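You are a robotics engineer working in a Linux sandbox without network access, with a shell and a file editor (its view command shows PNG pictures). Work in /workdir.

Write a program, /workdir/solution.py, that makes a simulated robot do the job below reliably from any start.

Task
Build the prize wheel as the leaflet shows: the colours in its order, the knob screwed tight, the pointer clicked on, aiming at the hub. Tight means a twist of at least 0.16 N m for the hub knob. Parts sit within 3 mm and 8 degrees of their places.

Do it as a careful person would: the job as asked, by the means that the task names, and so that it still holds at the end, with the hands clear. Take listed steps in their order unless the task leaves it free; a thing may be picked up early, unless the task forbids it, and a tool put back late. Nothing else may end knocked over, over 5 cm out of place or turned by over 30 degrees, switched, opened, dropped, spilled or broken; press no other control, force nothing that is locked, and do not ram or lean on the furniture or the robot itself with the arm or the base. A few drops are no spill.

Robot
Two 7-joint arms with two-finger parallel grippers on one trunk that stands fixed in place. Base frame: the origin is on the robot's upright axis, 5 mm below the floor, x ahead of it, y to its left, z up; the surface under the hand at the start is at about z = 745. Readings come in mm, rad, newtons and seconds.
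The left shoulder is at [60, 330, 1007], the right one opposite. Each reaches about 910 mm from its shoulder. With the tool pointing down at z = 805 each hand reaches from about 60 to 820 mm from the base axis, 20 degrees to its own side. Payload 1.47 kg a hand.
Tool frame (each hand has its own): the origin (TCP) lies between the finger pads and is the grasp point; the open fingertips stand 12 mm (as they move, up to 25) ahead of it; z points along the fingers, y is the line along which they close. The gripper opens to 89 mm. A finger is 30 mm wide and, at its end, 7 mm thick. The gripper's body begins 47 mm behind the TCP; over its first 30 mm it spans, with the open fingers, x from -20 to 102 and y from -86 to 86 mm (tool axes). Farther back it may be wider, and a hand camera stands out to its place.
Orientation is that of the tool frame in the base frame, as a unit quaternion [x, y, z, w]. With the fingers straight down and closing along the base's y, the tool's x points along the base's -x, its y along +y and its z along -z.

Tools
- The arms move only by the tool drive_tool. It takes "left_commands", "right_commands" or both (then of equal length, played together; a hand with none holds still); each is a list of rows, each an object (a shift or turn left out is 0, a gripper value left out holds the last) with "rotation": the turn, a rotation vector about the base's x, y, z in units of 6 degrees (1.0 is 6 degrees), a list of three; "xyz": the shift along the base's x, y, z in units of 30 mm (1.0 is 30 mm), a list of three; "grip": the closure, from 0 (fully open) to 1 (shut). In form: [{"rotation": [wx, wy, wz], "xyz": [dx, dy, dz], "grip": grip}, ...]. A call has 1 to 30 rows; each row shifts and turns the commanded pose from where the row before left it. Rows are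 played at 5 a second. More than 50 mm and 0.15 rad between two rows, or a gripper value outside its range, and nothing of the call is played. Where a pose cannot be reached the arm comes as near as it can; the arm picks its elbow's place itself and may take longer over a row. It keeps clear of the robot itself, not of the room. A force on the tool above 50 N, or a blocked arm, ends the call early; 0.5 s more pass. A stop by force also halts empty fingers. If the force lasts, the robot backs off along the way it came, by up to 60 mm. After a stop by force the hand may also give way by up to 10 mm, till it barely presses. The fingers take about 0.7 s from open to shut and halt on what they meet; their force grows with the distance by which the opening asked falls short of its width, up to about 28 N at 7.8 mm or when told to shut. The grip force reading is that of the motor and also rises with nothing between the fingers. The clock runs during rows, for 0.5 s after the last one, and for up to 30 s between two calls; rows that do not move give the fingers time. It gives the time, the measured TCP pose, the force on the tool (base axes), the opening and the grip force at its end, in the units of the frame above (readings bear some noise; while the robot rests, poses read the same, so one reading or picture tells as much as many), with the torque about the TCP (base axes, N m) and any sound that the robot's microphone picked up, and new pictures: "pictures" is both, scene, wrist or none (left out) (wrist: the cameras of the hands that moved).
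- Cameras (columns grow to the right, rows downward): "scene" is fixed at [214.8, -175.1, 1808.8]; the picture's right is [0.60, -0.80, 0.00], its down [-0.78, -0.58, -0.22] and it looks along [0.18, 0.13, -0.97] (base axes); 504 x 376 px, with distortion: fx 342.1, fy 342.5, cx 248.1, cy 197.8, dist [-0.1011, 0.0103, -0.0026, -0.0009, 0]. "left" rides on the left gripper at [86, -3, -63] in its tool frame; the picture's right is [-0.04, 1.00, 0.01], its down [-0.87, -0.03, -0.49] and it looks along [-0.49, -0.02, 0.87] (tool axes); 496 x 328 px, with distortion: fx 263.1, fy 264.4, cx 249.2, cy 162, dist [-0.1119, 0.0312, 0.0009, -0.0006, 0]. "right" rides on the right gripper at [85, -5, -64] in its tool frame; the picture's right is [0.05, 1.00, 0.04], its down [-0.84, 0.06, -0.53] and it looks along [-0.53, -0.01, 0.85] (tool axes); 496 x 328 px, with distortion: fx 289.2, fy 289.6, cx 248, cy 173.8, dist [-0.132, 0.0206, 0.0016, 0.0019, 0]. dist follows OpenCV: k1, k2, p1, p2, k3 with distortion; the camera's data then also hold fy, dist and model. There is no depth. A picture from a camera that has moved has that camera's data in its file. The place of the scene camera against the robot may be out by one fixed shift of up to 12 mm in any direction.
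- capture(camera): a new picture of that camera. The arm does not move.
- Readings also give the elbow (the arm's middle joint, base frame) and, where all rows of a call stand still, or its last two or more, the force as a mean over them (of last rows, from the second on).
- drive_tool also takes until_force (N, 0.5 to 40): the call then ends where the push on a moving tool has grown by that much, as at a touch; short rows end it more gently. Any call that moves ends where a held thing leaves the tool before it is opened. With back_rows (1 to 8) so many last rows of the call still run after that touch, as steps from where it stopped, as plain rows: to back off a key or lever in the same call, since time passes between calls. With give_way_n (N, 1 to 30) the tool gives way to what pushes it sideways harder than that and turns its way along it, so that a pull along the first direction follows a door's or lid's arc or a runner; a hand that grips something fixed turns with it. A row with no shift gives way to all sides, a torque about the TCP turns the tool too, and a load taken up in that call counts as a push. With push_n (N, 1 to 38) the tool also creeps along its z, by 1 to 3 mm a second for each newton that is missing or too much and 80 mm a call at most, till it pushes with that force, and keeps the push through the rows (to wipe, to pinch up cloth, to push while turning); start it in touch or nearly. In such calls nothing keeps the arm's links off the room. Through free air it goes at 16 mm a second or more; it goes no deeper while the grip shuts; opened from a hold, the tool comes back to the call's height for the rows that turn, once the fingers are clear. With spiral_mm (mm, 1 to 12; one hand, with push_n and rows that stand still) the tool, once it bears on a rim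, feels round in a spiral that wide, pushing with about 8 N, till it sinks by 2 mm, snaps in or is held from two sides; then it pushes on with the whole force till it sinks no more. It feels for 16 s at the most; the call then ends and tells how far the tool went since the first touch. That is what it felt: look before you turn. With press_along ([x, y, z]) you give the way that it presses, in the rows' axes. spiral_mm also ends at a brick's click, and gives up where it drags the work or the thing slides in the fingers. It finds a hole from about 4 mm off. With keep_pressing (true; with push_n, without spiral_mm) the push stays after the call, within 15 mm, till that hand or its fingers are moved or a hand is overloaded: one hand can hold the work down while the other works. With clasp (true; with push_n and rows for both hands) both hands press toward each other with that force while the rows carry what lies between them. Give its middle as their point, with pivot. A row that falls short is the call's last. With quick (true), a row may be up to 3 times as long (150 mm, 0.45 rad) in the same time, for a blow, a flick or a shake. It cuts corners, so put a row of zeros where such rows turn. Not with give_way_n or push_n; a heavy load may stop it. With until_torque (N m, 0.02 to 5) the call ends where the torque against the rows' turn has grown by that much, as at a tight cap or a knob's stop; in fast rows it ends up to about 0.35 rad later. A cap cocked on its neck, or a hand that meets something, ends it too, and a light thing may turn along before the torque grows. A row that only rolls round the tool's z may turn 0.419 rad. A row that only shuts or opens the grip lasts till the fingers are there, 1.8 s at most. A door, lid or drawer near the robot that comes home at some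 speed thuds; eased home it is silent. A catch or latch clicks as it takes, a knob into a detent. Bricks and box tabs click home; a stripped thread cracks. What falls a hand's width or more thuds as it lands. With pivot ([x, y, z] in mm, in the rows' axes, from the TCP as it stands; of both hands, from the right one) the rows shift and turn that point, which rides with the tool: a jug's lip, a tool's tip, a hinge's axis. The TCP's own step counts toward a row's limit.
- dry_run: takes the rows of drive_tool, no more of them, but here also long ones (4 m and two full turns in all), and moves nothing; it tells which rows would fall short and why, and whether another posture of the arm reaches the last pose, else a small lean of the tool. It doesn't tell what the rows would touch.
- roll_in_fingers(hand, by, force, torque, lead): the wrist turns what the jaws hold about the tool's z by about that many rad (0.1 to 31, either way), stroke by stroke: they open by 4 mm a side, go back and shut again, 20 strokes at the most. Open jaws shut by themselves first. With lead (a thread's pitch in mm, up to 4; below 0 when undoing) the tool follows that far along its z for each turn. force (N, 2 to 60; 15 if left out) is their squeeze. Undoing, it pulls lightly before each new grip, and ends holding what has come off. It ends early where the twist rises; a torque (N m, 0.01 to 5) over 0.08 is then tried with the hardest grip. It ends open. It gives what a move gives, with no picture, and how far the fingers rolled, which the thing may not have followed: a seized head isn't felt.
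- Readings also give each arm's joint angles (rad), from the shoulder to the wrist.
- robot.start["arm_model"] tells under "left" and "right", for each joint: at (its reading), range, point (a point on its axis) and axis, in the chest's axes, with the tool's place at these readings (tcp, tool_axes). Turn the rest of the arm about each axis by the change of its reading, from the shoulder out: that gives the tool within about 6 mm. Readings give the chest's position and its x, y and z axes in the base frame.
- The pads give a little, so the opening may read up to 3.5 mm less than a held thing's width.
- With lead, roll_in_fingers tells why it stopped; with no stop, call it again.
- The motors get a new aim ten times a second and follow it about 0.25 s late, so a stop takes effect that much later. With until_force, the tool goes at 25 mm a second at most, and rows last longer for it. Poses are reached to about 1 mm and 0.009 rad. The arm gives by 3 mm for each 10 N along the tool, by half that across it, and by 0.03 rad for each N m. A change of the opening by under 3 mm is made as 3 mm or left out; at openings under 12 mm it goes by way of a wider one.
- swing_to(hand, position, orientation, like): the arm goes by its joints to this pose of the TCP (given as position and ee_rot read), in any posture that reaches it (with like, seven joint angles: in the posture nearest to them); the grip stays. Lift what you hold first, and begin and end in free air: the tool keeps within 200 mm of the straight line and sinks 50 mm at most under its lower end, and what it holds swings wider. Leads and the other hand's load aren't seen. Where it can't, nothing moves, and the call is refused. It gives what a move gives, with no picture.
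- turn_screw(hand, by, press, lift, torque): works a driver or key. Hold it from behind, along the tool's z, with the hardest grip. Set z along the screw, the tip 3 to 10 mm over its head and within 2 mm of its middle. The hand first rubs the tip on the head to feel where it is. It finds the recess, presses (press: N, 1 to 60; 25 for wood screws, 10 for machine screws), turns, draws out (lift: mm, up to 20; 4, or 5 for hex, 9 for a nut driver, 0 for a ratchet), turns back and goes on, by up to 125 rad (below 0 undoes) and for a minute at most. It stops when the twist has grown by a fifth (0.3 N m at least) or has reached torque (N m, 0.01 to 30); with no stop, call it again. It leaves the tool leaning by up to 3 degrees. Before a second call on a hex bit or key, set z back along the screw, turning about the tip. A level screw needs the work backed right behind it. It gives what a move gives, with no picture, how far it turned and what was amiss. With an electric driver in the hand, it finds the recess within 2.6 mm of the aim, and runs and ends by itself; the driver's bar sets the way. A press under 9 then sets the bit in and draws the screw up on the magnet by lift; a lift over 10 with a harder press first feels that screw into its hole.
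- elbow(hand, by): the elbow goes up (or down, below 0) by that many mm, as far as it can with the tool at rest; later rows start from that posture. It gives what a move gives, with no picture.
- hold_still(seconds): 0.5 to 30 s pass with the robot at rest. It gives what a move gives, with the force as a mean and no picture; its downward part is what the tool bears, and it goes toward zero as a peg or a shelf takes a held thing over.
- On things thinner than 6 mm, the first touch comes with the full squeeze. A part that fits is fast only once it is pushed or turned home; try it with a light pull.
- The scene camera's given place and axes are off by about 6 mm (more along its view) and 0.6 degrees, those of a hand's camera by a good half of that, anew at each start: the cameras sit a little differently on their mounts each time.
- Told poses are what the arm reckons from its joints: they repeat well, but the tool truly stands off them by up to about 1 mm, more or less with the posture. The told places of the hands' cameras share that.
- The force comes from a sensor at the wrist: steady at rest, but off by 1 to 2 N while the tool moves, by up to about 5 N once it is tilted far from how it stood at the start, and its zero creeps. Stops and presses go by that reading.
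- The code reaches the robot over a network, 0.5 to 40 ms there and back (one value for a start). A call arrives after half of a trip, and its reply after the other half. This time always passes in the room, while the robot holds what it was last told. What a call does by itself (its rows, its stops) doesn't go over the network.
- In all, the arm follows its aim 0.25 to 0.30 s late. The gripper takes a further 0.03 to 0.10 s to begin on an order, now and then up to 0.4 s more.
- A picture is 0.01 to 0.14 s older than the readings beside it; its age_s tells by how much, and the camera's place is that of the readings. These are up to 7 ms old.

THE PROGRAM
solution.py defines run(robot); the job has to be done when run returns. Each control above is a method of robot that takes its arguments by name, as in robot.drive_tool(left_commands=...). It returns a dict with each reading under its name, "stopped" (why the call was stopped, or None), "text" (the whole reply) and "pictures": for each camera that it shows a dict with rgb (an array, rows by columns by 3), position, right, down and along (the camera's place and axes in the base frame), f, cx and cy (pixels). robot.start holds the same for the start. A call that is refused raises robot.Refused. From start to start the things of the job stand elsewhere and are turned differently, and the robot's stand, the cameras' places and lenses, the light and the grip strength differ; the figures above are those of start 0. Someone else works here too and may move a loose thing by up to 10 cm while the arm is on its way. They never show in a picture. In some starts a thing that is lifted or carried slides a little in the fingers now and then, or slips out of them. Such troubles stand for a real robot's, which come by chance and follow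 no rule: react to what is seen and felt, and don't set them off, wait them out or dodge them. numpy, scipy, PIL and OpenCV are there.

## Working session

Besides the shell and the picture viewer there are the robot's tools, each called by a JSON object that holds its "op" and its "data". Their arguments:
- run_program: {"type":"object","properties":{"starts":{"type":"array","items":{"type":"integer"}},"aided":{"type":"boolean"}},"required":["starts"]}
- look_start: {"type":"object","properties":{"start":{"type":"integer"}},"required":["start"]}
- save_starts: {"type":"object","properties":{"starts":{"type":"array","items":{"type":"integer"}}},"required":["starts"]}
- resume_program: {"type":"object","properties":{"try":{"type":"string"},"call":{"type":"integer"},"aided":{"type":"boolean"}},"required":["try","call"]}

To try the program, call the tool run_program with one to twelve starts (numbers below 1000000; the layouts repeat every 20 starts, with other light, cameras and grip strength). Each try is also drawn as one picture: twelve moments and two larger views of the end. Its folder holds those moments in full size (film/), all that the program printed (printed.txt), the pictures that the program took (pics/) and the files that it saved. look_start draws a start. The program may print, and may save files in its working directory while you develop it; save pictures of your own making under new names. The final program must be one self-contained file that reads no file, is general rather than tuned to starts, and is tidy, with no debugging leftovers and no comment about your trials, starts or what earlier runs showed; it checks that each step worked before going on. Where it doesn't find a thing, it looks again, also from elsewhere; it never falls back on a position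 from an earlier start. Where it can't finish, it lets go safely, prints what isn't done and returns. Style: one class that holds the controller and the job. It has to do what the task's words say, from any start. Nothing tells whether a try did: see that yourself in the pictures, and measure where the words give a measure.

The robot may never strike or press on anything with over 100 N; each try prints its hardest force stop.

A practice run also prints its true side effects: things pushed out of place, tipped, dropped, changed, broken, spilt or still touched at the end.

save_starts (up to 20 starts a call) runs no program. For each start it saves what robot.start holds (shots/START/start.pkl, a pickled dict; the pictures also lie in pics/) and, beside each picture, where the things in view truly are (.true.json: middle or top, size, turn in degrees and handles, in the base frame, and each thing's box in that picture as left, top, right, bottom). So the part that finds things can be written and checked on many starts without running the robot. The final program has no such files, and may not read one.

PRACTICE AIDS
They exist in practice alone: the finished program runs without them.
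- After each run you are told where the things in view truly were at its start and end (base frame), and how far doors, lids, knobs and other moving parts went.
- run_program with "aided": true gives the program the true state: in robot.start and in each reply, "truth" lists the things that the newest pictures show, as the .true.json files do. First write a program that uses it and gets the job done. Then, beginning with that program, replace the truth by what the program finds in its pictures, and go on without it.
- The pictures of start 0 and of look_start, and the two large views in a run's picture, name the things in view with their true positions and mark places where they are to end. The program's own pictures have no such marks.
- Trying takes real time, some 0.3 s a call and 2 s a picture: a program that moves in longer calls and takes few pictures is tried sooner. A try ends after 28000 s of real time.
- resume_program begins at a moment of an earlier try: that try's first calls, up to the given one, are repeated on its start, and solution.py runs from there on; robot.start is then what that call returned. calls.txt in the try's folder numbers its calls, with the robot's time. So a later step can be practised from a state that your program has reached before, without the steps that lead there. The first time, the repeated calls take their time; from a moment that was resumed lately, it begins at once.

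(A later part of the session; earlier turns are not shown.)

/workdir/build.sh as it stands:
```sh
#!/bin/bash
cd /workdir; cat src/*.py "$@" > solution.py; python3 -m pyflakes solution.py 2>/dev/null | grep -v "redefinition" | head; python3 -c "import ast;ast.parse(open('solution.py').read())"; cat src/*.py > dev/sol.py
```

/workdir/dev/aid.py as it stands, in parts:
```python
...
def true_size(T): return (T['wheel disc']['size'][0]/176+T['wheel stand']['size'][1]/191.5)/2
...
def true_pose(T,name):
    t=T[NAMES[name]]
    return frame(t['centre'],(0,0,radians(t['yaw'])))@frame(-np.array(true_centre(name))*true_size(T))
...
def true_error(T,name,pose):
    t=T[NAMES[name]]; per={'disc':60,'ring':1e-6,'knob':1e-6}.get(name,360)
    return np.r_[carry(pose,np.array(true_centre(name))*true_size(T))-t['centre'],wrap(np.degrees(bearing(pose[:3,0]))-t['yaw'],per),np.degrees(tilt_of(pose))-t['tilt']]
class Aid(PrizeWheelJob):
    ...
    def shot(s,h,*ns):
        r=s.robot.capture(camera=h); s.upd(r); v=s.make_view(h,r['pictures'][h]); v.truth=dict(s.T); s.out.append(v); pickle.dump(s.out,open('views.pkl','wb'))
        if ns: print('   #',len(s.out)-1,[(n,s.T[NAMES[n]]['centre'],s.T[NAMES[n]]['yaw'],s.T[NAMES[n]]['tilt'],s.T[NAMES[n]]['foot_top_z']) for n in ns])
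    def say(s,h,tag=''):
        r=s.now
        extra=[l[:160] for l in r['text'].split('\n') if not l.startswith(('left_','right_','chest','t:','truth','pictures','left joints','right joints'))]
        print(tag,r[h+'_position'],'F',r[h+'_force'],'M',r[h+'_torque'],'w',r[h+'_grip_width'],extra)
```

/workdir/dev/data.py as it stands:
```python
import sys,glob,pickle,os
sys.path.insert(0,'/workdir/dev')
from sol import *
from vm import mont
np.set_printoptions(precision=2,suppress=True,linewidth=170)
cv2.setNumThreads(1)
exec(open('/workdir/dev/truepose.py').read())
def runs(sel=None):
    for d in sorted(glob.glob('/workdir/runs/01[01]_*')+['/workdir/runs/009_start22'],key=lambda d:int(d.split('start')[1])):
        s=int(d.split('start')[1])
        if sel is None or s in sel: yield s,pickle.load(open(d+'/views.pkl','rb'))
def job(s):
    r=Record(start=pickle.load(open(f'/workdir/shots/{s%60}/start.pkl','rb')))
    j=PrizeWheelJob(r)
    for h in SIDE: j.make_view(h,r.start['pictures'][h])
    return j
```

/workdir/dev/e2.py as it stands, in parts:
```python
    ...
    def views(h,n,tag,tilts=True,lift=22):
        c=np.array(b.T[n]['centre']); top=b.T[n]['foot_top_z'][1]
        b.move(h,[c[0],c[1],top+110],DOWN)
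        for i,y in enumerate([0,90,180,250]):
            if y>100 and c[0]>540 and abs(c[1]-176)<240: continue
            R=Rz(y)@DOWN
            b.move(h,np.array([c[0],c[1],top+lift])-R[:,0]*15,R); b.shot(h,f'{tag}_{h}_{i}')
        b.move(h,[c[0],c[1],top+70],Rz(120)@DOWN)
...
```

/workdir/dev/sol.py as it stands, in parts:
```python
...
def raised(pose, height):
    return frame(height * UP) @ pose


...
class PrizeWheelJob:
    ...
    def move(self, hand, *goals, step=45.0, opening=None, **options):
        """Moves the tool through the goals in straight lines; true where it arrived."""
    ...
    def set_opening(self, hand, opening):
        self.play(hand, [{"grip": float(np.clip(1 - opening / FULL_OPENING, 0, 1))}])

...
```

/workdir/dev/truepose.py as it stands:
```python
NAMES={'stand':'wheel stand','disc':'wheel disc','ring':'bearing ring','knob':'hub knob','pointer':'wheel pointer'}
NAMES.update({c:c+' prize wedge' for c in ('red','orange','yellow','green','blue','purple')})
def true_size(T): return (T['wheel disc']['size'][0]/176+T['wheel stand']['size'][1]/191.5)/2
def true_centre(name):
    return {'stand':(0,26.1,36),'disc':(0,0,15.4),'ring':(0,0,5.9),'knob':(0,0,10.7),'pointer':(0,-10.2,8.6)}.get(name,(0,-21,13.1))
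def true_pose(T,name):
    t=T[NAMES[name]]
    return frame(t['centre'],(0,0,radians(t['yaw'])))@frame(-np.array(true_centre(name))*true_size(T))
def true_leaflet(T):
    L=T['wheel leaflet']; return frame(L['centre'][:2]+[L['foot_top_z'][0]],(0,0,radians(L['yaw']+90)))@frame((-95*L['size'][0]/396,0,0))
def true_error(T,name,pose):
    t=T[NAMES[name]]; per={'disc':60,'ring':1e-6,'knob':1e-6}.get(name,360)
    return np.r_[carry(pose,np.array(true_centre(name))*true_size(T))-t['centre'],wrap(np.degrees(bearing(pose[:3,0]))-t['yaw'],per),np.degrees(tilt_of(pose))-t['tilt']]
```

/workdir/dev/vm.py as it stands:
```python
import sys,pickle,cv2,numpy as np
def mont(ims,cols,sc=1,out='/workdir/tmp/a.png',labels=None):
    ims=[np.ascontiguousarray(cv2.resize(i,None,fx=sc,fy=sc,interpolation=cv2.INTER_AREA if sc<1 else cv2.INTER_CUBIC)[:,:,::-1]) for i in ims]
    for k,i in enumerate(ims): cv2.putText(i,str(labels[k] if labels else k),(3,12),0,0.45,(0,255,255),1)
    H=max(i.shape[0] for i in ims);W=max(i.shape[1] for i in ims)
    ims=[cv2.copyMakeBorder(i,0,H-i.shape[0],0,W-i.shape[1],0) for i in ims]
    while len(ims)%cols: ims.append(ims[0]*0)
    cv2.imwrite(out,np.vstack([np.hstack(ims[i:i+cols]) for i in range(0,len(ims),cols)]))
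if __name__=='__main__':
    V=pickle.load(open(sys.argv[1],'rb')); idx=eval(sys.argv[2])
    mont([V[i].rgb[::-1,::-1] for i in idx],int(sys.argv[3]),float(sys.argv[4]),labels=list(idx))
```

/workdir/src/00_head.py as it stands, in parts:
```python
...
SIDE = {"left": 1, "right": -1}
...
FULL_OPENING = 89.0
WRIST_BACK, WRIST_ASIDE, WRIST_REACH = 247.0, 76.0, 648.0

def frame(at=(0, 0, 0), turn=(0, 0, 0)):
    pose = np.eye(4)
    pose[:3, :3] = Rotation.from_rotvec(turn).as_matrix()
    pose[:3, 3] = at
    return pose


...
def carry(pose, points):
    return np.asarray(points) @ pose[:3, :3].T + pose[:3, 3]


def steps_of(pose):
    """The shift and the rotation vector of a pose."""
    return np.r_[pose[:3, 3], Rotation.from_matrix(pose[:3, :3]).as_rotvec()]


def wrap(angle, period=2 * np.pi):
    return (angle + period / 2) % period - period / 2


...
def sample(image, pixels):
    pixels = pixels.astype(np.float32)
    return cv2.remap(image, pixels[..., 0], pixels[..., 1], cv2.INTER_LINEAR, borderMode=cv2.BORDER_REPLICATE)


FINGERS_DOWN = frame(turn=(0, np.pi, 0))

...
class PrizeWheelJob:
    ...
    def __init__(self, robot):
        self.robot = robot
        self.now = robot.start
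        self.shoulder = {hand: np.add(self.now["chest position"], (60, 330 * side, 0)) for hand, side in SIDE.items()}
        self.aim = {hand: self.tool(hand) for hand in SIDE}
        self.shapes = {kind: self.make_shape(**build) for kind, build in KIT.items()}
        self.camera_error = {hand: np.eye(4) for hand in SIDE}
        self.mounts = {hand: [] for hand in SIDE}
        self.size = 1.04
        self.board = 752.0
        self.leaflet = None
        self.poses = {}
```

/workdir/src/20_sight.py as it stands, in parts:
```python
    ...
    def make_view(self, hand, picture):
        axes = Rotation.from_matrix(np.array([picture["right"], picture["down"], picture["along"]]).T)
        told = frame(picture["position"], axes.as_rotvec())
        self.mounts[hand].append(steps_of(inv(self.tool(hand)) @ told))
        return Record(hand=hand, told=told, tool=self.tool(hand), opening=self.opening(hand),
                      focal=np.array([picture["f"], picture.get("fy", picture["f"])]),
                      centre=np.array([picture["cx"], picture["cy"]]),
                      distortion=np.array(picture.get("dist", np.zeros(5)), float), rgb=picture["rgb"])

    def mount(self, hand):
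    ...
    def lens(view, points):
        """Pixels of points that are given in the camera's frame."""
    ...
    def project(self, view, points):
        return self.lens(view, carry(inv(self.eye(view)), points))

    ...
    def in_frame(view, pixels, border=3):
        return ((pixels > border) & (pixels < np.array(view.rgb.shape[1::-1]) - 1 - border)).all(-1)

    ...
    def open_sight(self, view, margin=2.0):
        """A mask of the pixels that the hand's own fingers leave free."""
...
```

```bash
cd /workdir && cut -c1-330 runs/012_start3/printed.txt | head -32; ./py dev/vm.py runs/012_start3/views.pkl "[2,3,4,5,9,15,16,17,18,21,23,24]" 4 0.9
```

```text
    [('disc', [402.0, 95.0, 802.0], -65.0, 0, [787.0, 818.0]), ('stand', [401.0, 122.0, 794.0], 2.0, 0, [758.0, 830.0]), ('red', [411.0, -69.0, 771.0], -41.0, 0, [758.0, 784.0]), ('purple', [550.0, -99.0, 771.0], 73.0, 0, [758.0, 784.0]), ('pointer', [547.0, 230.0, 767.0], 86.0, 0, [758.0, 775.0])]
grip [424.5, -53.2, 794.7] F [0.0, 0.1, 0.4] M [-0.03, 0.0, 0.0] w 11.6 []
   # 2 [('red', [411.0, -70.0, 771.0], -42.0, 0, [758.0, 784.0])]
(np.float64(109.20540092572855), np.float64(3.0056044235885047))
   # 3 [('red', [448.0, 116.0, 818.0], -65.0, 0, [804.0, 831.0])]
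down [466.8 125.2 828.6] [467.7, 125.8, 827.7] F [0.6, 0.4, 3.0] M [-0.07, 0.11, 0.01] w 11.6 []
   # 4 [('red', [449.0, 116.0, 804.0], -65.0, 1, [790.0, 818.0]), ('disc', [402.0, 95.0, 803.0], -65.0, 1, [785.0, 820.0])]
up [466.8, 125.2, 886.3] F [0.2, 0.1, 0.2] M [-0.03, 0.0, 0.0] w 30.4 []
   # 5 [('red', [448.0, 117.0, 805.0], -65.0, 0, [792.0, 818.0]), ('disc', [402.0, 95.0, 802.0], -65.0, 0, [787.0, 818.0]), ('stand', [401.0, 122.0, 794.0], 2.0, 0, [758.0, 830.0])]
grip [529.9, -93.3, 794.5] F [0.0, 0.0, 0.3] M [-0.03, 0.02, 0.0] w 11.6 []
   # 7 [('purple', [551.0, -99.0, 771.0], 74.0, 0, [758.0, 784.0])]
(np.float64(113.45337874354948), np.float64(2.2177021605960094))
   # 8 [('purple', [409.0, 146.0, 817.0], -4.0, 0, [804.0, 830.0])]
down [408.2 166.2 828.6] [408.8, 167.2, 832.0] F [-0.4, 0.4, 0.0] M [-0.03, 0.02, -0.02] w 11.6 ["stopped in row 6 (right hand): the force on the tool changed by as much as was asked; the commanded pose now lies on the row's line, as far along as the tool go"]
   # 9 [('purple', [409.0, 146.0, 809.0], -5.0, 2, [795.0, 824.0]), ('disc', [402.0, 95.0, 802.0], -66.0, 0, [787.0, 818.0])]
up [408.2, 166.4, 893.1] F [0.1, 0.1, 0.4] M [-0.03, 0.01, -0.01] w 29.6 []
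   # 10 [('purple', [407.0, 146.0, 805.0], -6.0, 0, [792.0, 818.0]), ('disc', [402.0, 95.0, 802.0], -66.0, 0, [787.0, 818.0]), ('stand', [401.0, 122.0, 794.0], 2.0, 0, [758.0, 830.0])]
grip [300.7, -254.7, 785.0] F [0.0, 0.1, 0.5] M [-0.02, -0.01, 0.01] w 11.6 []
   # 12 [('yellow', [299.0, -275.0, 761.0], -8.0, 0, [748.0, 774.0])]
(np.float64(235.34469477626254), np.float64(0.5942150604454071))
   # 13 [('yellow', [356.0, 74.0, 817.0], 113.0, 0, [804.0, 830.0])]
down [336.7  65.9 828.6] [337.6, 66.9, 827.3] F [0.5, 0.0, 3.5] M [-0.02, -0.06, 0.0] w 11.6 []
   # 14 [('yellow', [357.0, 75.0, 804.0], 113.0, 1, [791.0, 818.0]), ('disc', [402.0, 95.0, 803.0], -66.0, 1, [786.0, 820.0])]
up [336.9, 66.4, 885.7] F [0.1, 0.1, 0.1] M [-0.02, 0.0, 0.0] w 30.4 []
   # 15 [('yellow', [357.0, 76.0, 805.0], 114.0, 0, [792.0, 818.0]), ('disc', [403.0, 96.0, 802.0], -66.0, 0, [787.0, 818.0]), ('stand', [401.0, 122.0, 794.0], 2.0, 0, [758.0, 830.0])]
    [('pointer', [547.0, 230.0, 767.0], 86.0, 0, [758.0, 775.0])]
90 (np.float64(236.10052458920774), np.float64(3.0059062918453034)) (np.float64(355.27104832217987), np.float64(1.959022758471276))
grip [536.8, 231.0, 786.1] F [0.2, 0.6, 0.4] M [-0.09, 0.03, 0.0] w 17.2 []
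   # 16 [('pointer', [547.0, 230.0, 767.0], 86.0, 0, [758.0, 775.0])]
   # 17 [('pointer', [398.0, 195.0, 829.0], 2.0, 0, [820.0, 838.0])]
down [398.1 205.4 829.7] [398.4, 205.5, 840.8] F [0.1, 0.3, 0.2] M [-0.06, 0.05, 0.01] w 17.2 ["stopped in row 6 (left hand): the force on the tool changed by as much as was asked; the commanded pose now lies on the row's line, as far along as the tool got"]
   # 18 [('pointer', [399.0, 195.0, 822.0], 2.0, 0, [813.0, 830.0])]
```

View /workdir/tmp/a.png

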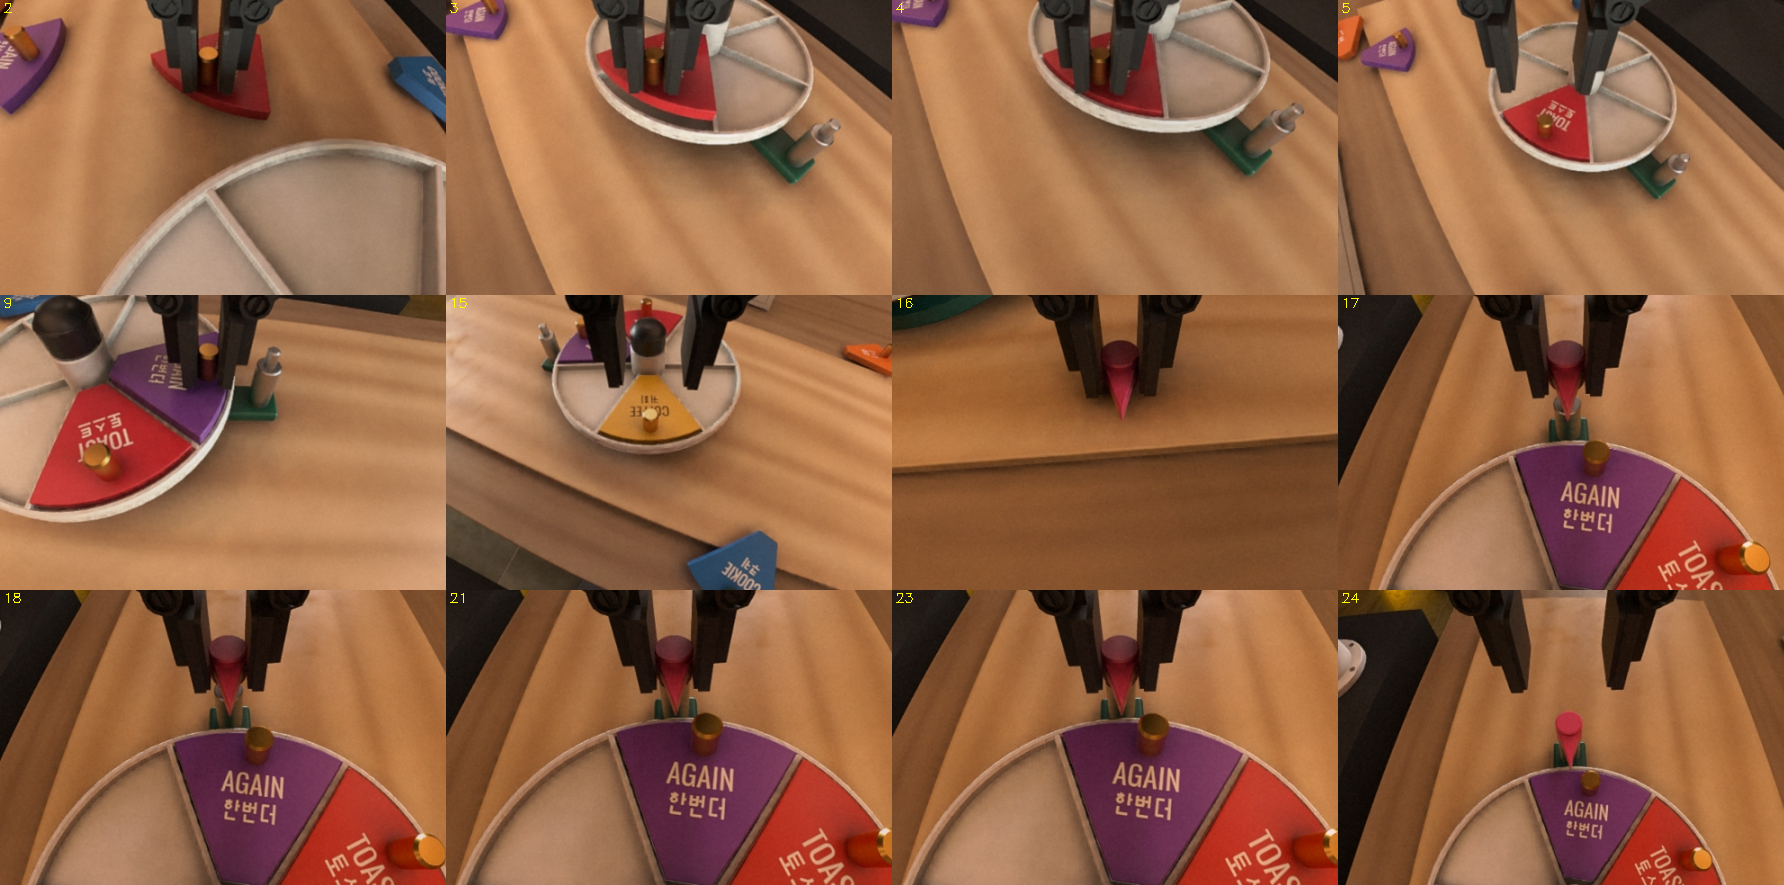

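```bash
cd /workdir && tail -8 runs/012_start3/calls.txt
cat > dev/e6.py <<'EOF'
def run(robot):
    j=Aid(robot); j.size=1.0; j.board=758; h='left'
    G=j.aim[h]
    for f in (12,18,25,32,39):
        j.move(h,raised(G,-16),step=2,until_force=f); j.say(h,'down %s'%f); j.shot(h,'pointer','stand')
    print({k:v for k,v in j.now.items() if k not in('truth','text','pictures') and not k.startswith(('left','right'))})
    j.set_opening(h,36); j.move(h,raised(j.aim[h],40)); j.shot(h,'pointer','stand','disc')
    for i in range(3):
        robot.hold_still(seconds=10); j.shot(h,'disc')
EOF
./build.sh dev/aid.py dev/e6.py
```

```text
150 323.4 s capture
151 324.6 s drive_tool
152 324.6 s capture
153 325.8 s drive_tool
154 325.8 s capture
155 327.0 s drive_tool
156 328.1 s drive_tool
157 328.2 s capture
```

{"op": "resume_program", "data": {"try": "012_start3", "call": 154, "aided": true}}

```text
start 3: the program ran to its end; ended at 369 s after 19 calls; force stops 0; side effects: the hand isn't clear of prize pointer; picture: runs/013_start3/film.png
truly, at the start (base frame, mm): wheel stand middle [402.0, 121.0, 794.0], turned 4.0 degrees; bearing ring middle [563.0, 429.0, 764.0], turned -46.0 degrees; wheel disc middle [394.0, 348.0, 773.0], turned -63.0 degrees; blue prize wedge middle [265.0, -40.0, 769.0], turned 72.0 degrees; purple prize wedge middle [550.0, -99.0, 771.0], turned 73.0 degrees; yellow prize wedge middle [298.0, -275.0, 761.0], turned -7.0 degrees; orange prize wedge middle [603.0, -173.0, 765.0], turned -178.0 degrees; green prize wedge middle [419.0, -262.0, 766.0], turned -44.0 degrees; red prize wedge middle [411.0, -70.0, 771.0], turned -41.0 degrees; hub knob middle [526.0, 317.0, 769.0], turned 99.0 degrees; wheel pointer middle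 [547.0, 230.0, 767.0], turned 86.0 degrees; wheel parts board middle [427.0, 106.0, 753.0], turned -91.0 degrees; wheel leaflet middle [744.0, 176.0, 873.0], turned -94.0 degrees
truly, at the end (base frame, mm): wheel stand middle [401.0, 122.0, 794.0], turned 2.0 degrees; wheel disc middle [403.0, 96.0, 802.0], turned -67.0 degrees; blue prize wedge middle [265.0, -40.0, 768.0], turned 73.0 degrees; purple prize wedge middle [409.0, 147.0, 805.0], turned -8.0 degrees; yellow prize wedge middle [356.0, 76.0, 805.0], turned 113.0 degrees; red prize wedge middle [449.0, 115.0, 805.0], turned -67.0 degrees; wheel pointer middle [399.0, 194.0, 811.0], turned 2.0 degrees; wheel parts board middle [427.0, 106.0, 753.0], turned -91.0 degrees; wheel leaflet middle [744.0, 176.0, 873.0], turned -94.0 degrees
down 12 [398.1, 204.7, 832.0] F [-0.5, 0.7, 1.3] M [-0.08, 0.01, 0.0] w 17.2 ["stopped in row 4 (left hand): the force on the tool changed by as much as was asked; the commanded pose now lies on the row's line, as far along as the tool got"]
   # 0 [('pointer', [399.0, 194.0, 813.0], 2.0, 1, [804.0, 821.0]), ('stand', [401.0, 122.0, 794.0], 2.0, 0, [758.0, 830.0])]
down 18 [398.2, 204.8, 830.6] F [0.0, 0.0, -1.5] M [-0.09, 0.01, 0.0] w 17.2 ['heard: snap', "stopped in row 5 (left hand): the force on the tool changed by as much as was asked; the commanded pose now lies on the row's line, as far along as the tool got"]
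   # 1 [('pointer', [398.0, 194.0, 811.0], 2.0, 0, [803.0, 820.0]), ('stand', [401.0, 122.0, 794.0], 2.0, 0, [758.0, 830.0])]
down 25 [398.5, 204.9, 830.4] F [-1.0, 0.4, 1.1] M [-0.07, 0.04, -0.01] w 17.2 ["stopped in row 6 (left hand): the force on the tool changed by as much as was asked; the commanded pose now lies on the row's line, as far along as the tool got"]
   # 2 [('pointer', [398.0, 194.0, 811.0], 2.0, 0, [803.0, 820.0]), ('stand', [401.0, 122.0, 794.0], 2.0, 0, [758.0, 830.0])]
down 32 [398.5, 204.0, 823.8] F [-10.3, 3.1, 23.0] M [-0.08, 0.24, 0.0] w 17.2 []
   # 3 [('pointer', [399.0, 194.0, 811.0], 2.0, 0, [803.0, 820.0]), ('stand', [401.0, 122.0, 794.0], 2.0, 0, [758.0, 830.0])]
down 39 [398.9, 203.8, 815.8] F [-8.7, -0.3, 23.6] M [-0.07, 0.19, 0.0] w 17.2 []
   # 4 [('pointer', [399.0, 194.0, 811.0], 2.0, 0, [803.0, 820.0]), ('stand', [401.0, 122.0, 794.0], 2.0, 0, [758.0, 830.0])]
{'stopped': None, 't': 334.7, 'chest position': [-0.5, -0.1, 1007.1], 'chest axes': [[1.0, 0.0, 0.0005], [0.0, 1.0, 0.0002], [-0.0005, -0.0002, 1.0]]}
   # 5 [('pointer', [399.0, 194.0, 811.0], 2.0, 0, [803.0, 820.0]), ('stand', [401.0, 122.0, 794.0], 2.0, 0, [758.0, 830.0]), ('disc', [403.0, 96.0, 802.0], -67.0, 0, [787.0, 818.0])]
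   # 6 [('disc', [403.0, 96.0, 802.0], -67.0, 0, [787.0, 818.0])]
   # 7 [('disc', [403.0, 96.0, 802.0], -67.0, 0, [787.0, 818.0])]
   # 8 [('disc', [403.0, 96.0, 802.0], -67.0, 0, [787.0, 818.0])]
```

```bash
cd /workdir
./py tmp/col.py
```

```text
disc     24 [0.16 0.2  5.41] [0.05 0.06 0.08] | rel [ 0.15 -0.18  0.45] [0.04 0.05 0.07] [ 0.09 -0.3   0.34] [ 0.24 -0.1   0.67]
knob     21 [0.19 0.19 4.15] [0.05 0.07 0.17] | rel [ 0.17 -0.19 -0.81] [0.04 0.05 0.12] [ 0.11 -0.3  -0.97] [ 0.27 -0.08 -0.5 ]
board    42 [0.34 0.46 5.28] [0.06 0.09 0.1 ] | rel [0.33 0.08 0.32] [0.05 0.04 0.05] [ 0.24 -0.    0.24] [0.45 0.18 0.47]
table    42 [0.31 0.39 5.11] [0.16 0.24 0.18] | rel [0.3  0.01 0.15] [0.15 0.23 0.18] [-0.09 -0.42 -0.34] [0.69 0.89 0.54]
ring     23 [0.28 0.72 5.29] [0.1  0.15 0.21] | rel [0.26 0.35 0.32] [0.1  0.15 0.22] [-0.03  0.02 -0.14] [0.43 0.6  0.7 ]
pointer  27 [ 0.86 -0.11  5.24] [0.27 0.17 0.27] | rel [ 0.84 -0.49  0.28] [0.26 0.2  0.28] [ 0.19 -0.74 -0.37] [1.12 0.02 0.69]
stand    42 [-0.32  0.3   4.63] [0.08 0.06 0.12] | rel [-0.33 -0.08 -0.32] [0.05 0.04 0.05] [-0.45 -0.18 -0.47] [-0.24  0.   -0.24]
purple   24 [ 0.53 -0.33  4.95] [0.06 0.08 0.15] | rel [ 0.53 -0.71 -0.01] [0.07 0.08 0.08] [ 0.4  -0.85 -0.19] [ 0.65 -0.58  0.17]
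red      30 [1.   0.31 5.31] [0.07 0.16 0.13] | rel [ 0.99 -0.07  0.36] [0.08 0.13 0.07] [ 0.87 -0.3   0.19] [1.16 0.26 0.47]
orange   27 [0.66 0.82 5.43] [0.09 0.25 0.09] | rel [0.66 0.44 0.47] [0.09 0.23 0.06] [0.4  0.14 0.4 ] [0.83 1.07 0.62]
yellow   22 [0.35 1.2  5.41] [0.04 0.34 0.11] | rel [0.35 0.81 0.46] [0.06 0.32 0.05] [0.25 0.38 0.37] [0.49 1.66 0.54]
green    23 [-0.38  0.67  4.86] [0.09 0.09 0.13] | rel [-0.38  0.29 -0.09] [0.08 0.07 0.09] [-0.61  0.15 -0.29] [-0.22  0.45  0.02]
blue     25 [-0.22 -0.28  4.83] [0.11 0.07 0.13] | rel [-0.22 -0.66 -0.12] [0.1  0.08 0.08] [-0.46 -0.8  -0.29] [-0.04 -0.5   0.13]
```

View /workdir/tmp/a.png

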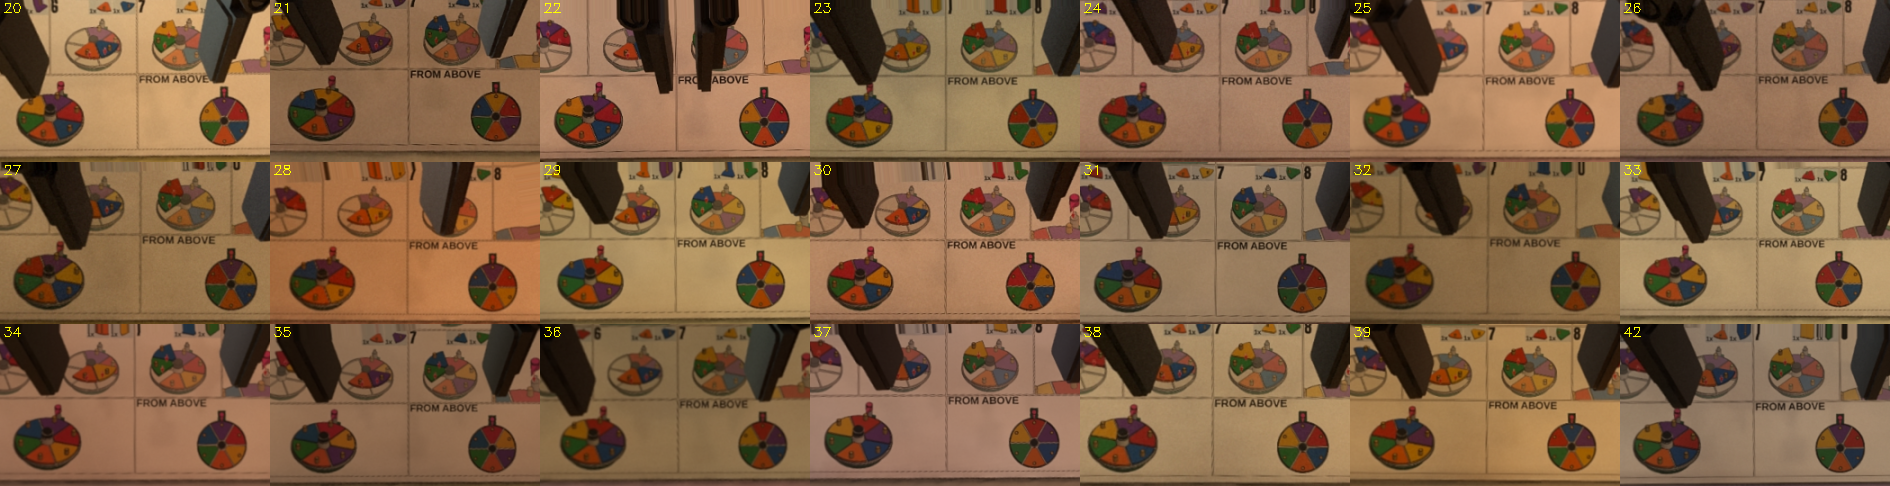

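```bash
cd /workdir && cat > tmp/t.py <<'EOF'
from data import *
ims=[];lab=[]
for s,V in runs([29,37,38]):
    for i in (0,1,2,3,5,6,7,8): ims.append(V[i].rgb[::-1,::-1]); lab.append(f'{s}:{i}')
mont(ims,4,0.8,labels=lab)
EOF
./py tmp/t.py
```

```text
(no output)
```

View /workdir/tmp/a.png

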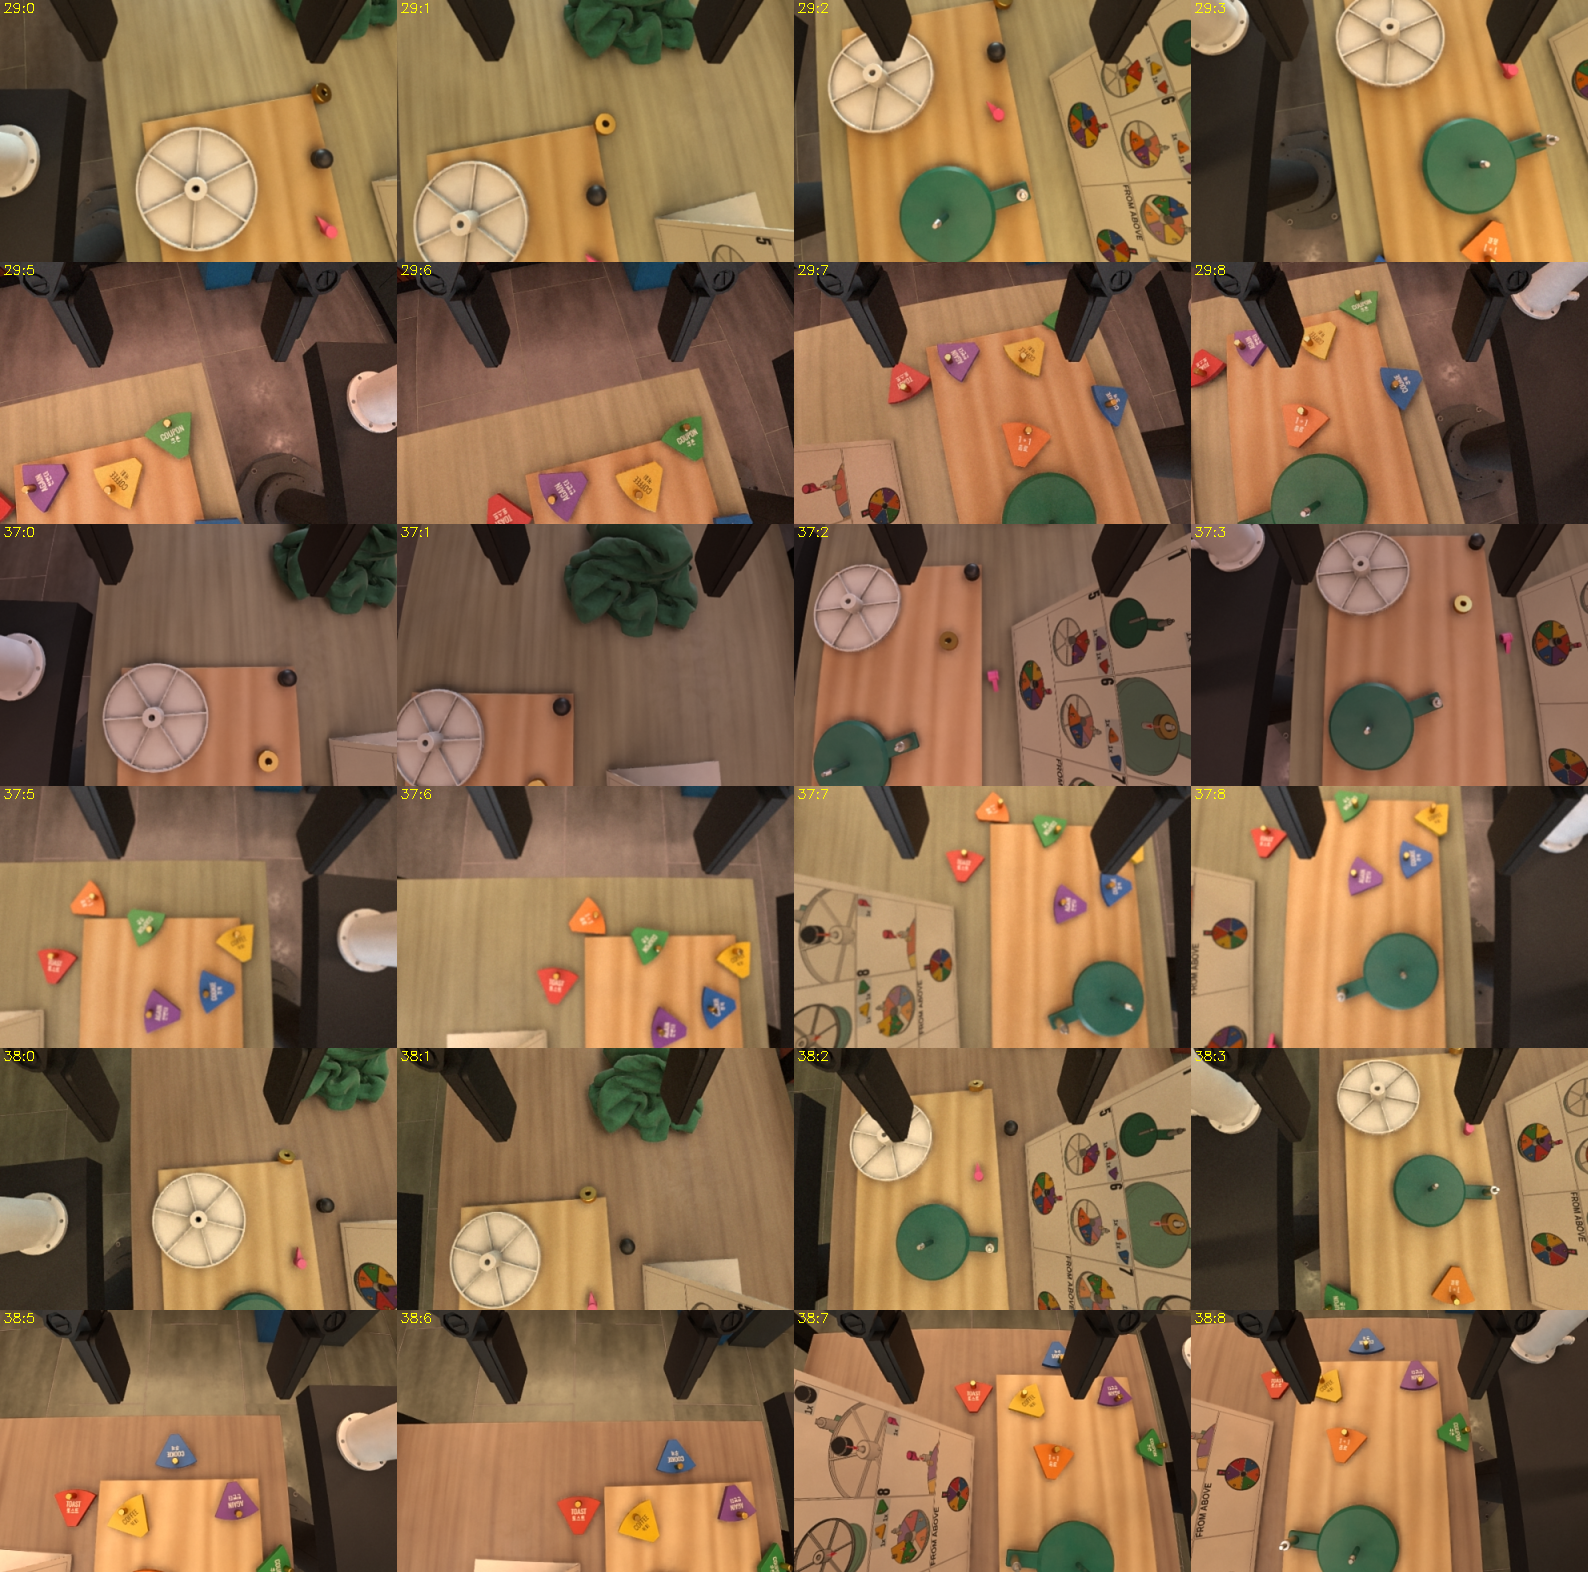

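```bash
cd /workdir && cat >> src/30_fit.py <<'EOF'
    @staticmethod
    def hidden(planes, points, eye, grow=-0.15):
        """Which points are hidden from the eye by convex solids."""
        covered = np.zeros(len(points), bool)
        for solid in planes:
            here = points @ solid[:, :3].T + solid[:, 3] - grow
            change = here - (solid[:, :3] @ eye + solid[:, 3] - grow)
            share = here / np.where(abs(change) < 1e-9, 1e-9, change)
            entry = np.where(change >= 0, share, 0).max(1, initial=0)
            covered |= entry < np.where(change < 0, share, 1).min(1, initial=1)
        return covered

    def visible_edges(self, body, view, others):
        """The indices of a body's edge points that a view shows."""
        shape, pose, eye = self.shapes[body.kind], place_of(body, view), self.eye(view)[:3, 3]
        toward = carry(inv(pose), eye) / self.size - shape.at
        front, other_front = (shape.face * toward).sum(1) > 0, (shape.other_face * toward).sum(1) > 0
        index = np.flatnonzero((front ^ other_front) | (front & shape.sharp))
        pixels = self.project(view, carry(pose, self.size * shape.at[index]))
        index = index[self.in_frame(view, pixels) & (sample(view.free, pixels[None])[0] > 0)]
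        for other in others:
            back = inv(place_of(other, view))
            points = carry(back @ pose, self.size * shape.at[index]) / self.size
            index = index[~self.hidden(self.shapes[other.kind].planes, points, carry(back, eye) / self.size)]
        return index

    def measure_edges(self, body, view, index, reach):
        """Seeks the picture's edge across each edge point, up to reach pixels away."""
        shape, seen = self.shapes[body.kind], inv(self.eye(view)) @ place_of(body, view)
        points = carry(seen, self.size * shape.at[index])
        pixels = self.lens(view, points)
        slopes = np.stack([(self.lens(view, points + 0.01 * axis) - pixels) / 0.01 for axis in np.eye(3)], -1)
        along = np.einsum("nij,nj->ni", slopes, shape.along[index] @ seen[:3, :3].T)
        length = norm(along, axis=1) + 1e-9
        along /= length[:, None]
        across = along[:, ::-1] * (1, -1)
        steps = np.arange(-reach - 1, reach + 1.1, 0.5)
        line = pixels[:, None] + steps[:, None] * across[:, None]
        profile = sum(sample(view.smooth, line + shift * along[:, None]) for shift in (-1.5, 0, 1.5)) / 3
        slope = norm(profile[:, 2:] - profile[:, :-2], axis=2)
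        before, middle, after, steps = slope[:, :-2], slope[:, 1:-1], slope[:, 2:], steps[2:-2]
        appeal = ((middle >= before) & (middle > after)) * np.sqrt(middle) * np.exp(-(steps / reach) ** 2)
        best = np.arange(len(index)), appeal.argmax(1)
        before, middle, after = before[best], middle[best], after[best]
        strength = np.clip((middle - 2.5) / 5, 0, 1) * (appeal[best] > 0)
        offset = steps[best[1]] + 0.25 * (before - after) / np.minimum(before - 2 * middle + after, -1e-6)
        return Record(points=points, pull=np.einsum("ni,nij->nj", across, slopes), strength=strength,
                      offset=np.where(strength > 0, offset, 0), share=np.minimum(length / 3, 1))

    def fit(self, bodies, views, reach=8.0, behind=(), calibrate=False):
        """Moves the bodies until their edges lie on those of the pictures, and rates each from 0 to 1.

        The unknowns are the camera's error, the kit's size, each view's shift and each body's pose.
        """
        hand, size, first = views[0].hand, self.size, 7 + 3 * len(views)
        slack = np.r_[np.r_[CAMERA_SLACK, self.size_slack] * (1 if calibrate else 1e-5),
                      [ARM_SLACK] * 3 * len(views), np.concatenate([body.slack for body in bodies])]
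        shown = {}
        for turn, reach in enumerate(np.r_[np.geomspace(reach, 2, 3 + int(4 * np.log2(reach / 2))), 2]):
            off_guess = np.r_[steps_of(self.camera_error[hand]) * calibrate, self.size - size, np.zeros(3 * len(views)),
                              np.concatenate([steps_between(body.guess, body.pose) for body in bodies])]
            normal, pull = np.diag(slack ** -2), -off_guess / slack ** 2
            for b, body in enumerate(bodies):
                matched = body.seen = 0
                for v, view in enumerate(views):
                    if turn % 3 == 0:
                        shown[b, v] = self.visible_edges(body, view, [*bodies, *behind])
                    if len(shown[b, v]) < 4:
                        continue
                    edges = self.measure_edges(body, view, shown[b, v], reach)
                    axes = (inv(view.tool if body.held else np.eye(4)) @ self.eye(view))[:3, :3]
                    arms = self.shapes[body.kind].at[shown[b, v]] @ body.pose[:3, :3].T
                    push = edges.pull @ axes.T
                    rows = np.zeros((len(arms), len(slack)))
                    rows[:, :7] = np.c_[-edges.pull, np.cross(edges.pull, edges.points), (push * arms).sum(1)]
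                    rows[:, 7 + 3 * v:10 + 3 * v] = push * (not body.held)
                    rows[:, first + 6 * b:first + 6 * b + 6] = np.c_[push, self.size * np.cross(arms, push)]
                    weight = edges.share * edges.strength / (1 + (edges.offset / (0.35 * reach)) ** 2)
                    weight *= min(1, 150 / edges.share.sum()) / EDGE_SLACK ** 2
                    normal += rows.T @ (rows * weight[:, None])
                    pull += rows.T @ (weight * edges.offset)
                    matched += edges.share @ (edges.strength * np.exp(-0.5 * edges.offset ** 2))
                    body.seen += edges.share.sum()
                body.score = matched / (body.seen + 3)
            change = np.linalg.solve(normal, pull)
            if calibrate:
                self.camera_error[hand] = self.camera_error[hand] @ frame(change[:3], change[3:6])
                self.size += change[6]
            for body, step in zip(bodies, change[first:].reshape(-1, 6)):
                body.pose = nudged(body.pose, step[:3], step[3:])
        return bodies[0]

EOF
python3 - <<'EOF'
import re
p='/workdir/src/00_head.py'; s=open(p).read()
s=s.replace('''def wrap(angle''','''def steps_between(pose, other):
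    return np.r_[(other - pose)[:3, 3], steps_of(other @ inv(pose))[3:]]


def nudged(pose, shift=(0, 0, 0), turn=(0, 0, 0)):
    """A pose shifted, and turned about its own origin, along the outer axes."""
    return frame(pose[:3, 3] + shift, turn) @ frame(-pose[:3, 3]) @ pose


def wrap(angle''',1)
s=s.replace('''FINGERS_DOWN = ''','''def make_body(kind, pose, slack, held=False):
    """A part to be fitted; slack is how far it may shift and turn. A held part's pose is in the tool frame."""
    return Record(kind=kind, pose=pose, guess=pose, slack=np.array(slack, float), held=held, score=0.0, seen=0)


def place_of(body, view):
    return view.tool @ body.pose if body.held else body.pose


FINGERS_DOWN = ''',1)
s=s.replace('''WRIST_BACK, WRIST''','''CAMERA_SLACK, ARM_SLACK, EDGE_SLACK = (3.0, 3.0, 3.0, 0.006, 0.006, 0.006), 0.2, 1.0
WRIST_BACK, WRIST''',1)
s=s.replace("        self.size = 1.04\n","        self.size, self.size_slack = 1.04, 0.05\n")
open(p,'w').write(s)
p='/workdir/src/20_sight.py'; s=open(p).read()
s=s.replace('''        return Record(hand=hand, told''','''        view = Record(hand=hand, told''')
s=s.replace('''float), rgb=picture["rgb"])
''','''float), rgb=picture["rgb"],
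                      smooth=cv2.GaussianBlur(picture["rgb"].astype(np.float32), (0, 0), 0.6))
        view.free = self.open_sight(view)
        return view
''')
open(p,'w').write(s)
EOF
cat >> dev/data.py <<'EOF'
def prep(j,V):
    for v in V:
        v.smooth=cv2.GaussianBlur(v.rgb.astype(np.float32),(0,0),0.6); v.free=j.open_sight(v)
def overlay(j,bodies,v,size=(400,300),behind=(),pad=12,zoom=None):
    uv=np.concatenate([j.project(v,carry(place_of(b,v),j.size*j.shapes[b.kind].at[j.visible_edges(b,v,[*bodies,*behind])])) for b in bodies])
    u0=uv if zoom is None else j.project(v,carry(place_of(bodies[zoom],v),j.size*j.shapes[bodies[zoom].kind].corners))
    if len(u0)<3: u0=np.array([[0,0],[496,328.]])
    lo=u0.min(0)-pad; hi=u0.max(0)+pad; z=min(size/(hi-lo))
    im=cv2.warpAffine(v.rgb,np.array([[z,0,-z*lo[0]],[0,z,-z*lo[1]]]),size,flags=cv2.INTER_CUBIC)
    im=(255*(im/255)**.75).astype(np.uint8)
    for p in (uv-lo)*z: cv2.circle(im,tuple(np.round(p).astype(int)),1,(0,255,255),-1)
    return im[::-1,::-1]
EOF
./build.sh; cat > tmp/cal.py <<'EOF'
from data import *
import time
rng=np.random.default_rng(0); out={}; ims=[]
for s,V in runs():
    j=job(s); prep(j,V); T=V[10].truth
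    line=f'{s} {true_size(T):.3f}'; P={}
    for h in SIDE:
        vs=[v for v in V if v.tag=='calib' and v.hand==h]; t=time.time()
        if h=='left':
            g=nudged(true_pose(T,'stand'),rng.normal(0,3,3),(0,0,rng.normal(0,.05)))
            b=make_body('stand',g,(20,20,10,1e-4,1e-4,.3))
        else: b=make_body('stand',b.pose,(20,20,10,1e-4,1e-4,.3))
        j.fit([b],vs,16,calibrate=True); prep(j,vs); j.fit([b],vs,4,calibrate=True)
        e=steps_of(j.camera_error[h]); P[h]=b.pose
        line+=f' | {j.size:.3f} sc {b.score:.2f} err {true_error(T,"stand",b.pose)[:4].round(1)} cam {e[:3].round(1)} {np.degrees(e[3:]).round(1)}'
        if s in (29,37): ims+=[overlay(j,[b],v) for v in vs]
    print(line, round(time.time()-t,1)); out[s]=(j.camera_error,j.size,P)
pickle.dump(out,open('tmp/cal.pkl','wb')); mont(ims,4)
EOF
./py tmp/cal.py
```

```text
20 0.990 | 0.965 sc 0.85 err [ 1.1 -1.   1.6  0.4] cam [-0.   0.2 -0.2] [-0.1  0.1  0.1] | 0.990 sc 0.86 err [ 0.5 -0.6  0.4 -0.2] cam [-3.   0.  -0.5] [0.1 0.2 0.3] 0.2
21 1.058 | 1.015 sc 0.87 err [-0.5 -0.1  1.4 -0.1] cam [ 1.5 -4.6 -0.7] [0.2 0.2 0.1] | 1.064 sc 0.90 err [-0.4 -0.1 -0.1 -0.3] cam [-2.4  2.1  0.3] [-0.2  0.1  0. ] 0.2
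22 1.113 | 1.113 sc 0.88 err [-0.2  0.3  0.6 -0.5] cam [-0.7  0.8  0.2] [-0.1  0.4  0.2] | 1.085 sc 0.83 err [-0.3  0.4  1.3 -0.5] cam [-5.5  1.   0.2] [-0.2 -0.4 -0.2] 0.1
23 1.001 | 1.016 sc 0.83 err [ 0.4  0.1 -0.2 -0.1] cam [0.8 2.1 0. ] [0.2 0.1 0.2] | 0.981 sc 0.84 err [ 0.9 -0.1 -0.3  0.1] cam [0.9 2.  0.3] [ 0.2  0.3 -0. ] 0.2
24 0.977 | 0.974 sc 0.86 err [ 0.2 -0.4  0.8  0.2] cam [4.4 1.7 0.1] [-0.2  0.2 -0. ] | 0.953 sc 0.87 err [-0.3 -0.2  1.6  0.1] cam [-0.8  2.4 -3.3] [-0.1  0.1  0.1] 0.2
25 1.023 | 1.025 sc 0.85 err [ 0.4  0.7 -0.2 -0.3] cam [-0.1 -0.4 -0.2] [-0.2 -0.   0.1] | 0.985 sc 0.88 err [ 0.9 -0.4  1.4 -0.6] cam [-2.4  0.8 -0.3] [-0.1 -0.3 -0.2] 0.2
26 1.021 | 0.976 sc 0.83 err [-0.8  0.   2.1  0.1] cam [-0.4  1.7  0. ] [-0.1  0.1 -0.1] | 1.002 sc 0.84 err [ 0.1 -0.2  0.2 -0.2] cam [-0.5  2.7  0.3] [ 0.1 -0.3 -0.2] 0.2
27 0.971 | 0.978 sc 0.85 err [-1.1 -0.6 -0.5 -0.2] cam [4.3 1.5 0.2] [ 0.  -0.1 -0.1] | 0.986 sc 0.87 err [-1.   0.8 -0.5 -0.3] cam [-0.6 -0.   0.2] [-0.2  0.2  0.3] 0.2
28 1.080 | 1.056 sc 0.81 err [-0.  -0.3  0.6  0.4] cam [2.2 0.5 0.5] [-0.4 -0.  -0.1] | 1.095 sc 0.83 err [-0.1 -0.2 -0.5  0.3] cam [-1.3  3.5  0.3] [0.  0.  0.1] 0.2
29 1.091 | 1.105 sc 0.84 err [ 0.1  0.3 -0.7  0.4] cam [-0.3 -1.4  0. ] [-0.1  0.3  0. ] | 1.062 sc 0.86 err [0.5 0.1 0.7 0.4] cam [2.5 3.8 0.4] [-0.4  0.  -0.2] 0.2
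30 0.958 | 0.957 sc 0.88 err [ 0.2 -0.5 -0.4 -0.8] cam [-0.7  0.5 -0. ] [-0.2  0.1 -0. ] | 0.946 sc 0.87 err [ 0.3 -0.6  0.  -0.8] cam [-1.4  2.1 -0.2] [ 0.2 -0.1  0.1] 0.2
31 1.018 | 1.008 sc 0.88 err [-0.   0.4  0.3  0.3] cam [1.7 3.4 0.6] [-0.1 -0.4  0.1] | 1.021 sc 0.81 err [-0.2 -0.  -0.9  0.5] cam [-0.   0.1  0.4] [ 0.1 -0.1  0.2] 0.2
32 1.045 | 1.025 sc 0.81 err [ 0.2 -0.6  0.8 -0.4] cam [3.  2.6 0.3] [-0.  -0.2 -0.2] | 1.034 sc 0.85 err [ 0.4 -0.9  0.8 -0.7] cam [0.5 1.2 0.1] [-0.2 -0.1 -0.2] 0.2
33 1.069 | 1.015 sc 0.87 err [ 0.3 -0.3  2.   0. ] cam [ 0.6 -3.3 -0.5] [-0.2  0.1  0. ] | 1.045 sc 0.87 err [ 0.3 -0.5  1.6  0.4] cam [0.4 0.9 0.1] [-0.3  0.   0. ] 0.2
34 1.034 | 1.031 sc 0.83 err [ 0.2  0.3  0.1 -0.1] cam [-0.1 -0.7 -0.2] [-0.1 -0.   0. ] | 1.084 sc 0.86 err [-0.   0.4 -1.4 -0.4] cam [0.8 2.6 0.4] [ 0.1 -0.1  0.1] 0.2
35 1.023 | 1.017 sc 0.86 err [ 1.   0.3 -0.9  0.4] cam [ 2.8  1.1 -0. ] [-0.3  0.1 -0.2] | 1.027 sc 0.83 err [0.5 0.  0.2 0.2] cam [-0.9 -1.2 -0.2] [ 0.3 -0.1 -0.1] 0.2
36 1.113 | 1.083 sc 0.83 err [0.3 0.6 0.7 0.4] cam [ 0.7 -1.  -0.1] [-0.   0.5  0.1] | 1.130 sc 0.82 err [ 0.1 -0.2 -0.2  0.3] cam [-2.5  3.4  0.6] [-0.3 -0.1  0. ] 0.2
37 0.982 | 0.985 sc 0.86 err [0.2 0.1 0.2 0.4] cam [ 0.5 -3.7 -0.3] [-0.3  0.2  0.1] | 0.992 sc 0.80 err [0.4 0.  0.7 0.5] cam [4.8 3.9 0.6] [-0.1 -0.  -0.2] 0.2
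38 1.012 | 1.010 sc 0.88 err [-0.4  0.5  0.2 -0.3] cam [-2.   1.3  0.2] [-0.2 -0.   0.2] | 0.993 sc 0.86 err [ 0.3 -0.2  0.8 -0.2] cam [ 3.2  1.3 -0.2] [0. 0. 0.] 0.2
39 1.069 | 1.054 sc 0.87 err [ 0.9  1.3  0.7 -0.5] cam [ 2.   0.  -0.2] [-0.1  0.1  0.2] | 1.043 sc 0.81 err [-0.2  0.4  0.7 -0.6] cam [-0.9  1.1  0.1] [ 0.1 -0.   0.1] 0.2
42 1.113 | 1.097 sc 0.86 err [ 0.2  0.8  0.  -0.4] cam [-2.9  1.9  0.4] [-0.1  0.2  0.2] | 1.069 sc 0.84 err [ 0.   0.3  1.8 -0.7] cam [ 1.6  2.3 -0.4] [-0.2  0.1  0.2] 0.2
```

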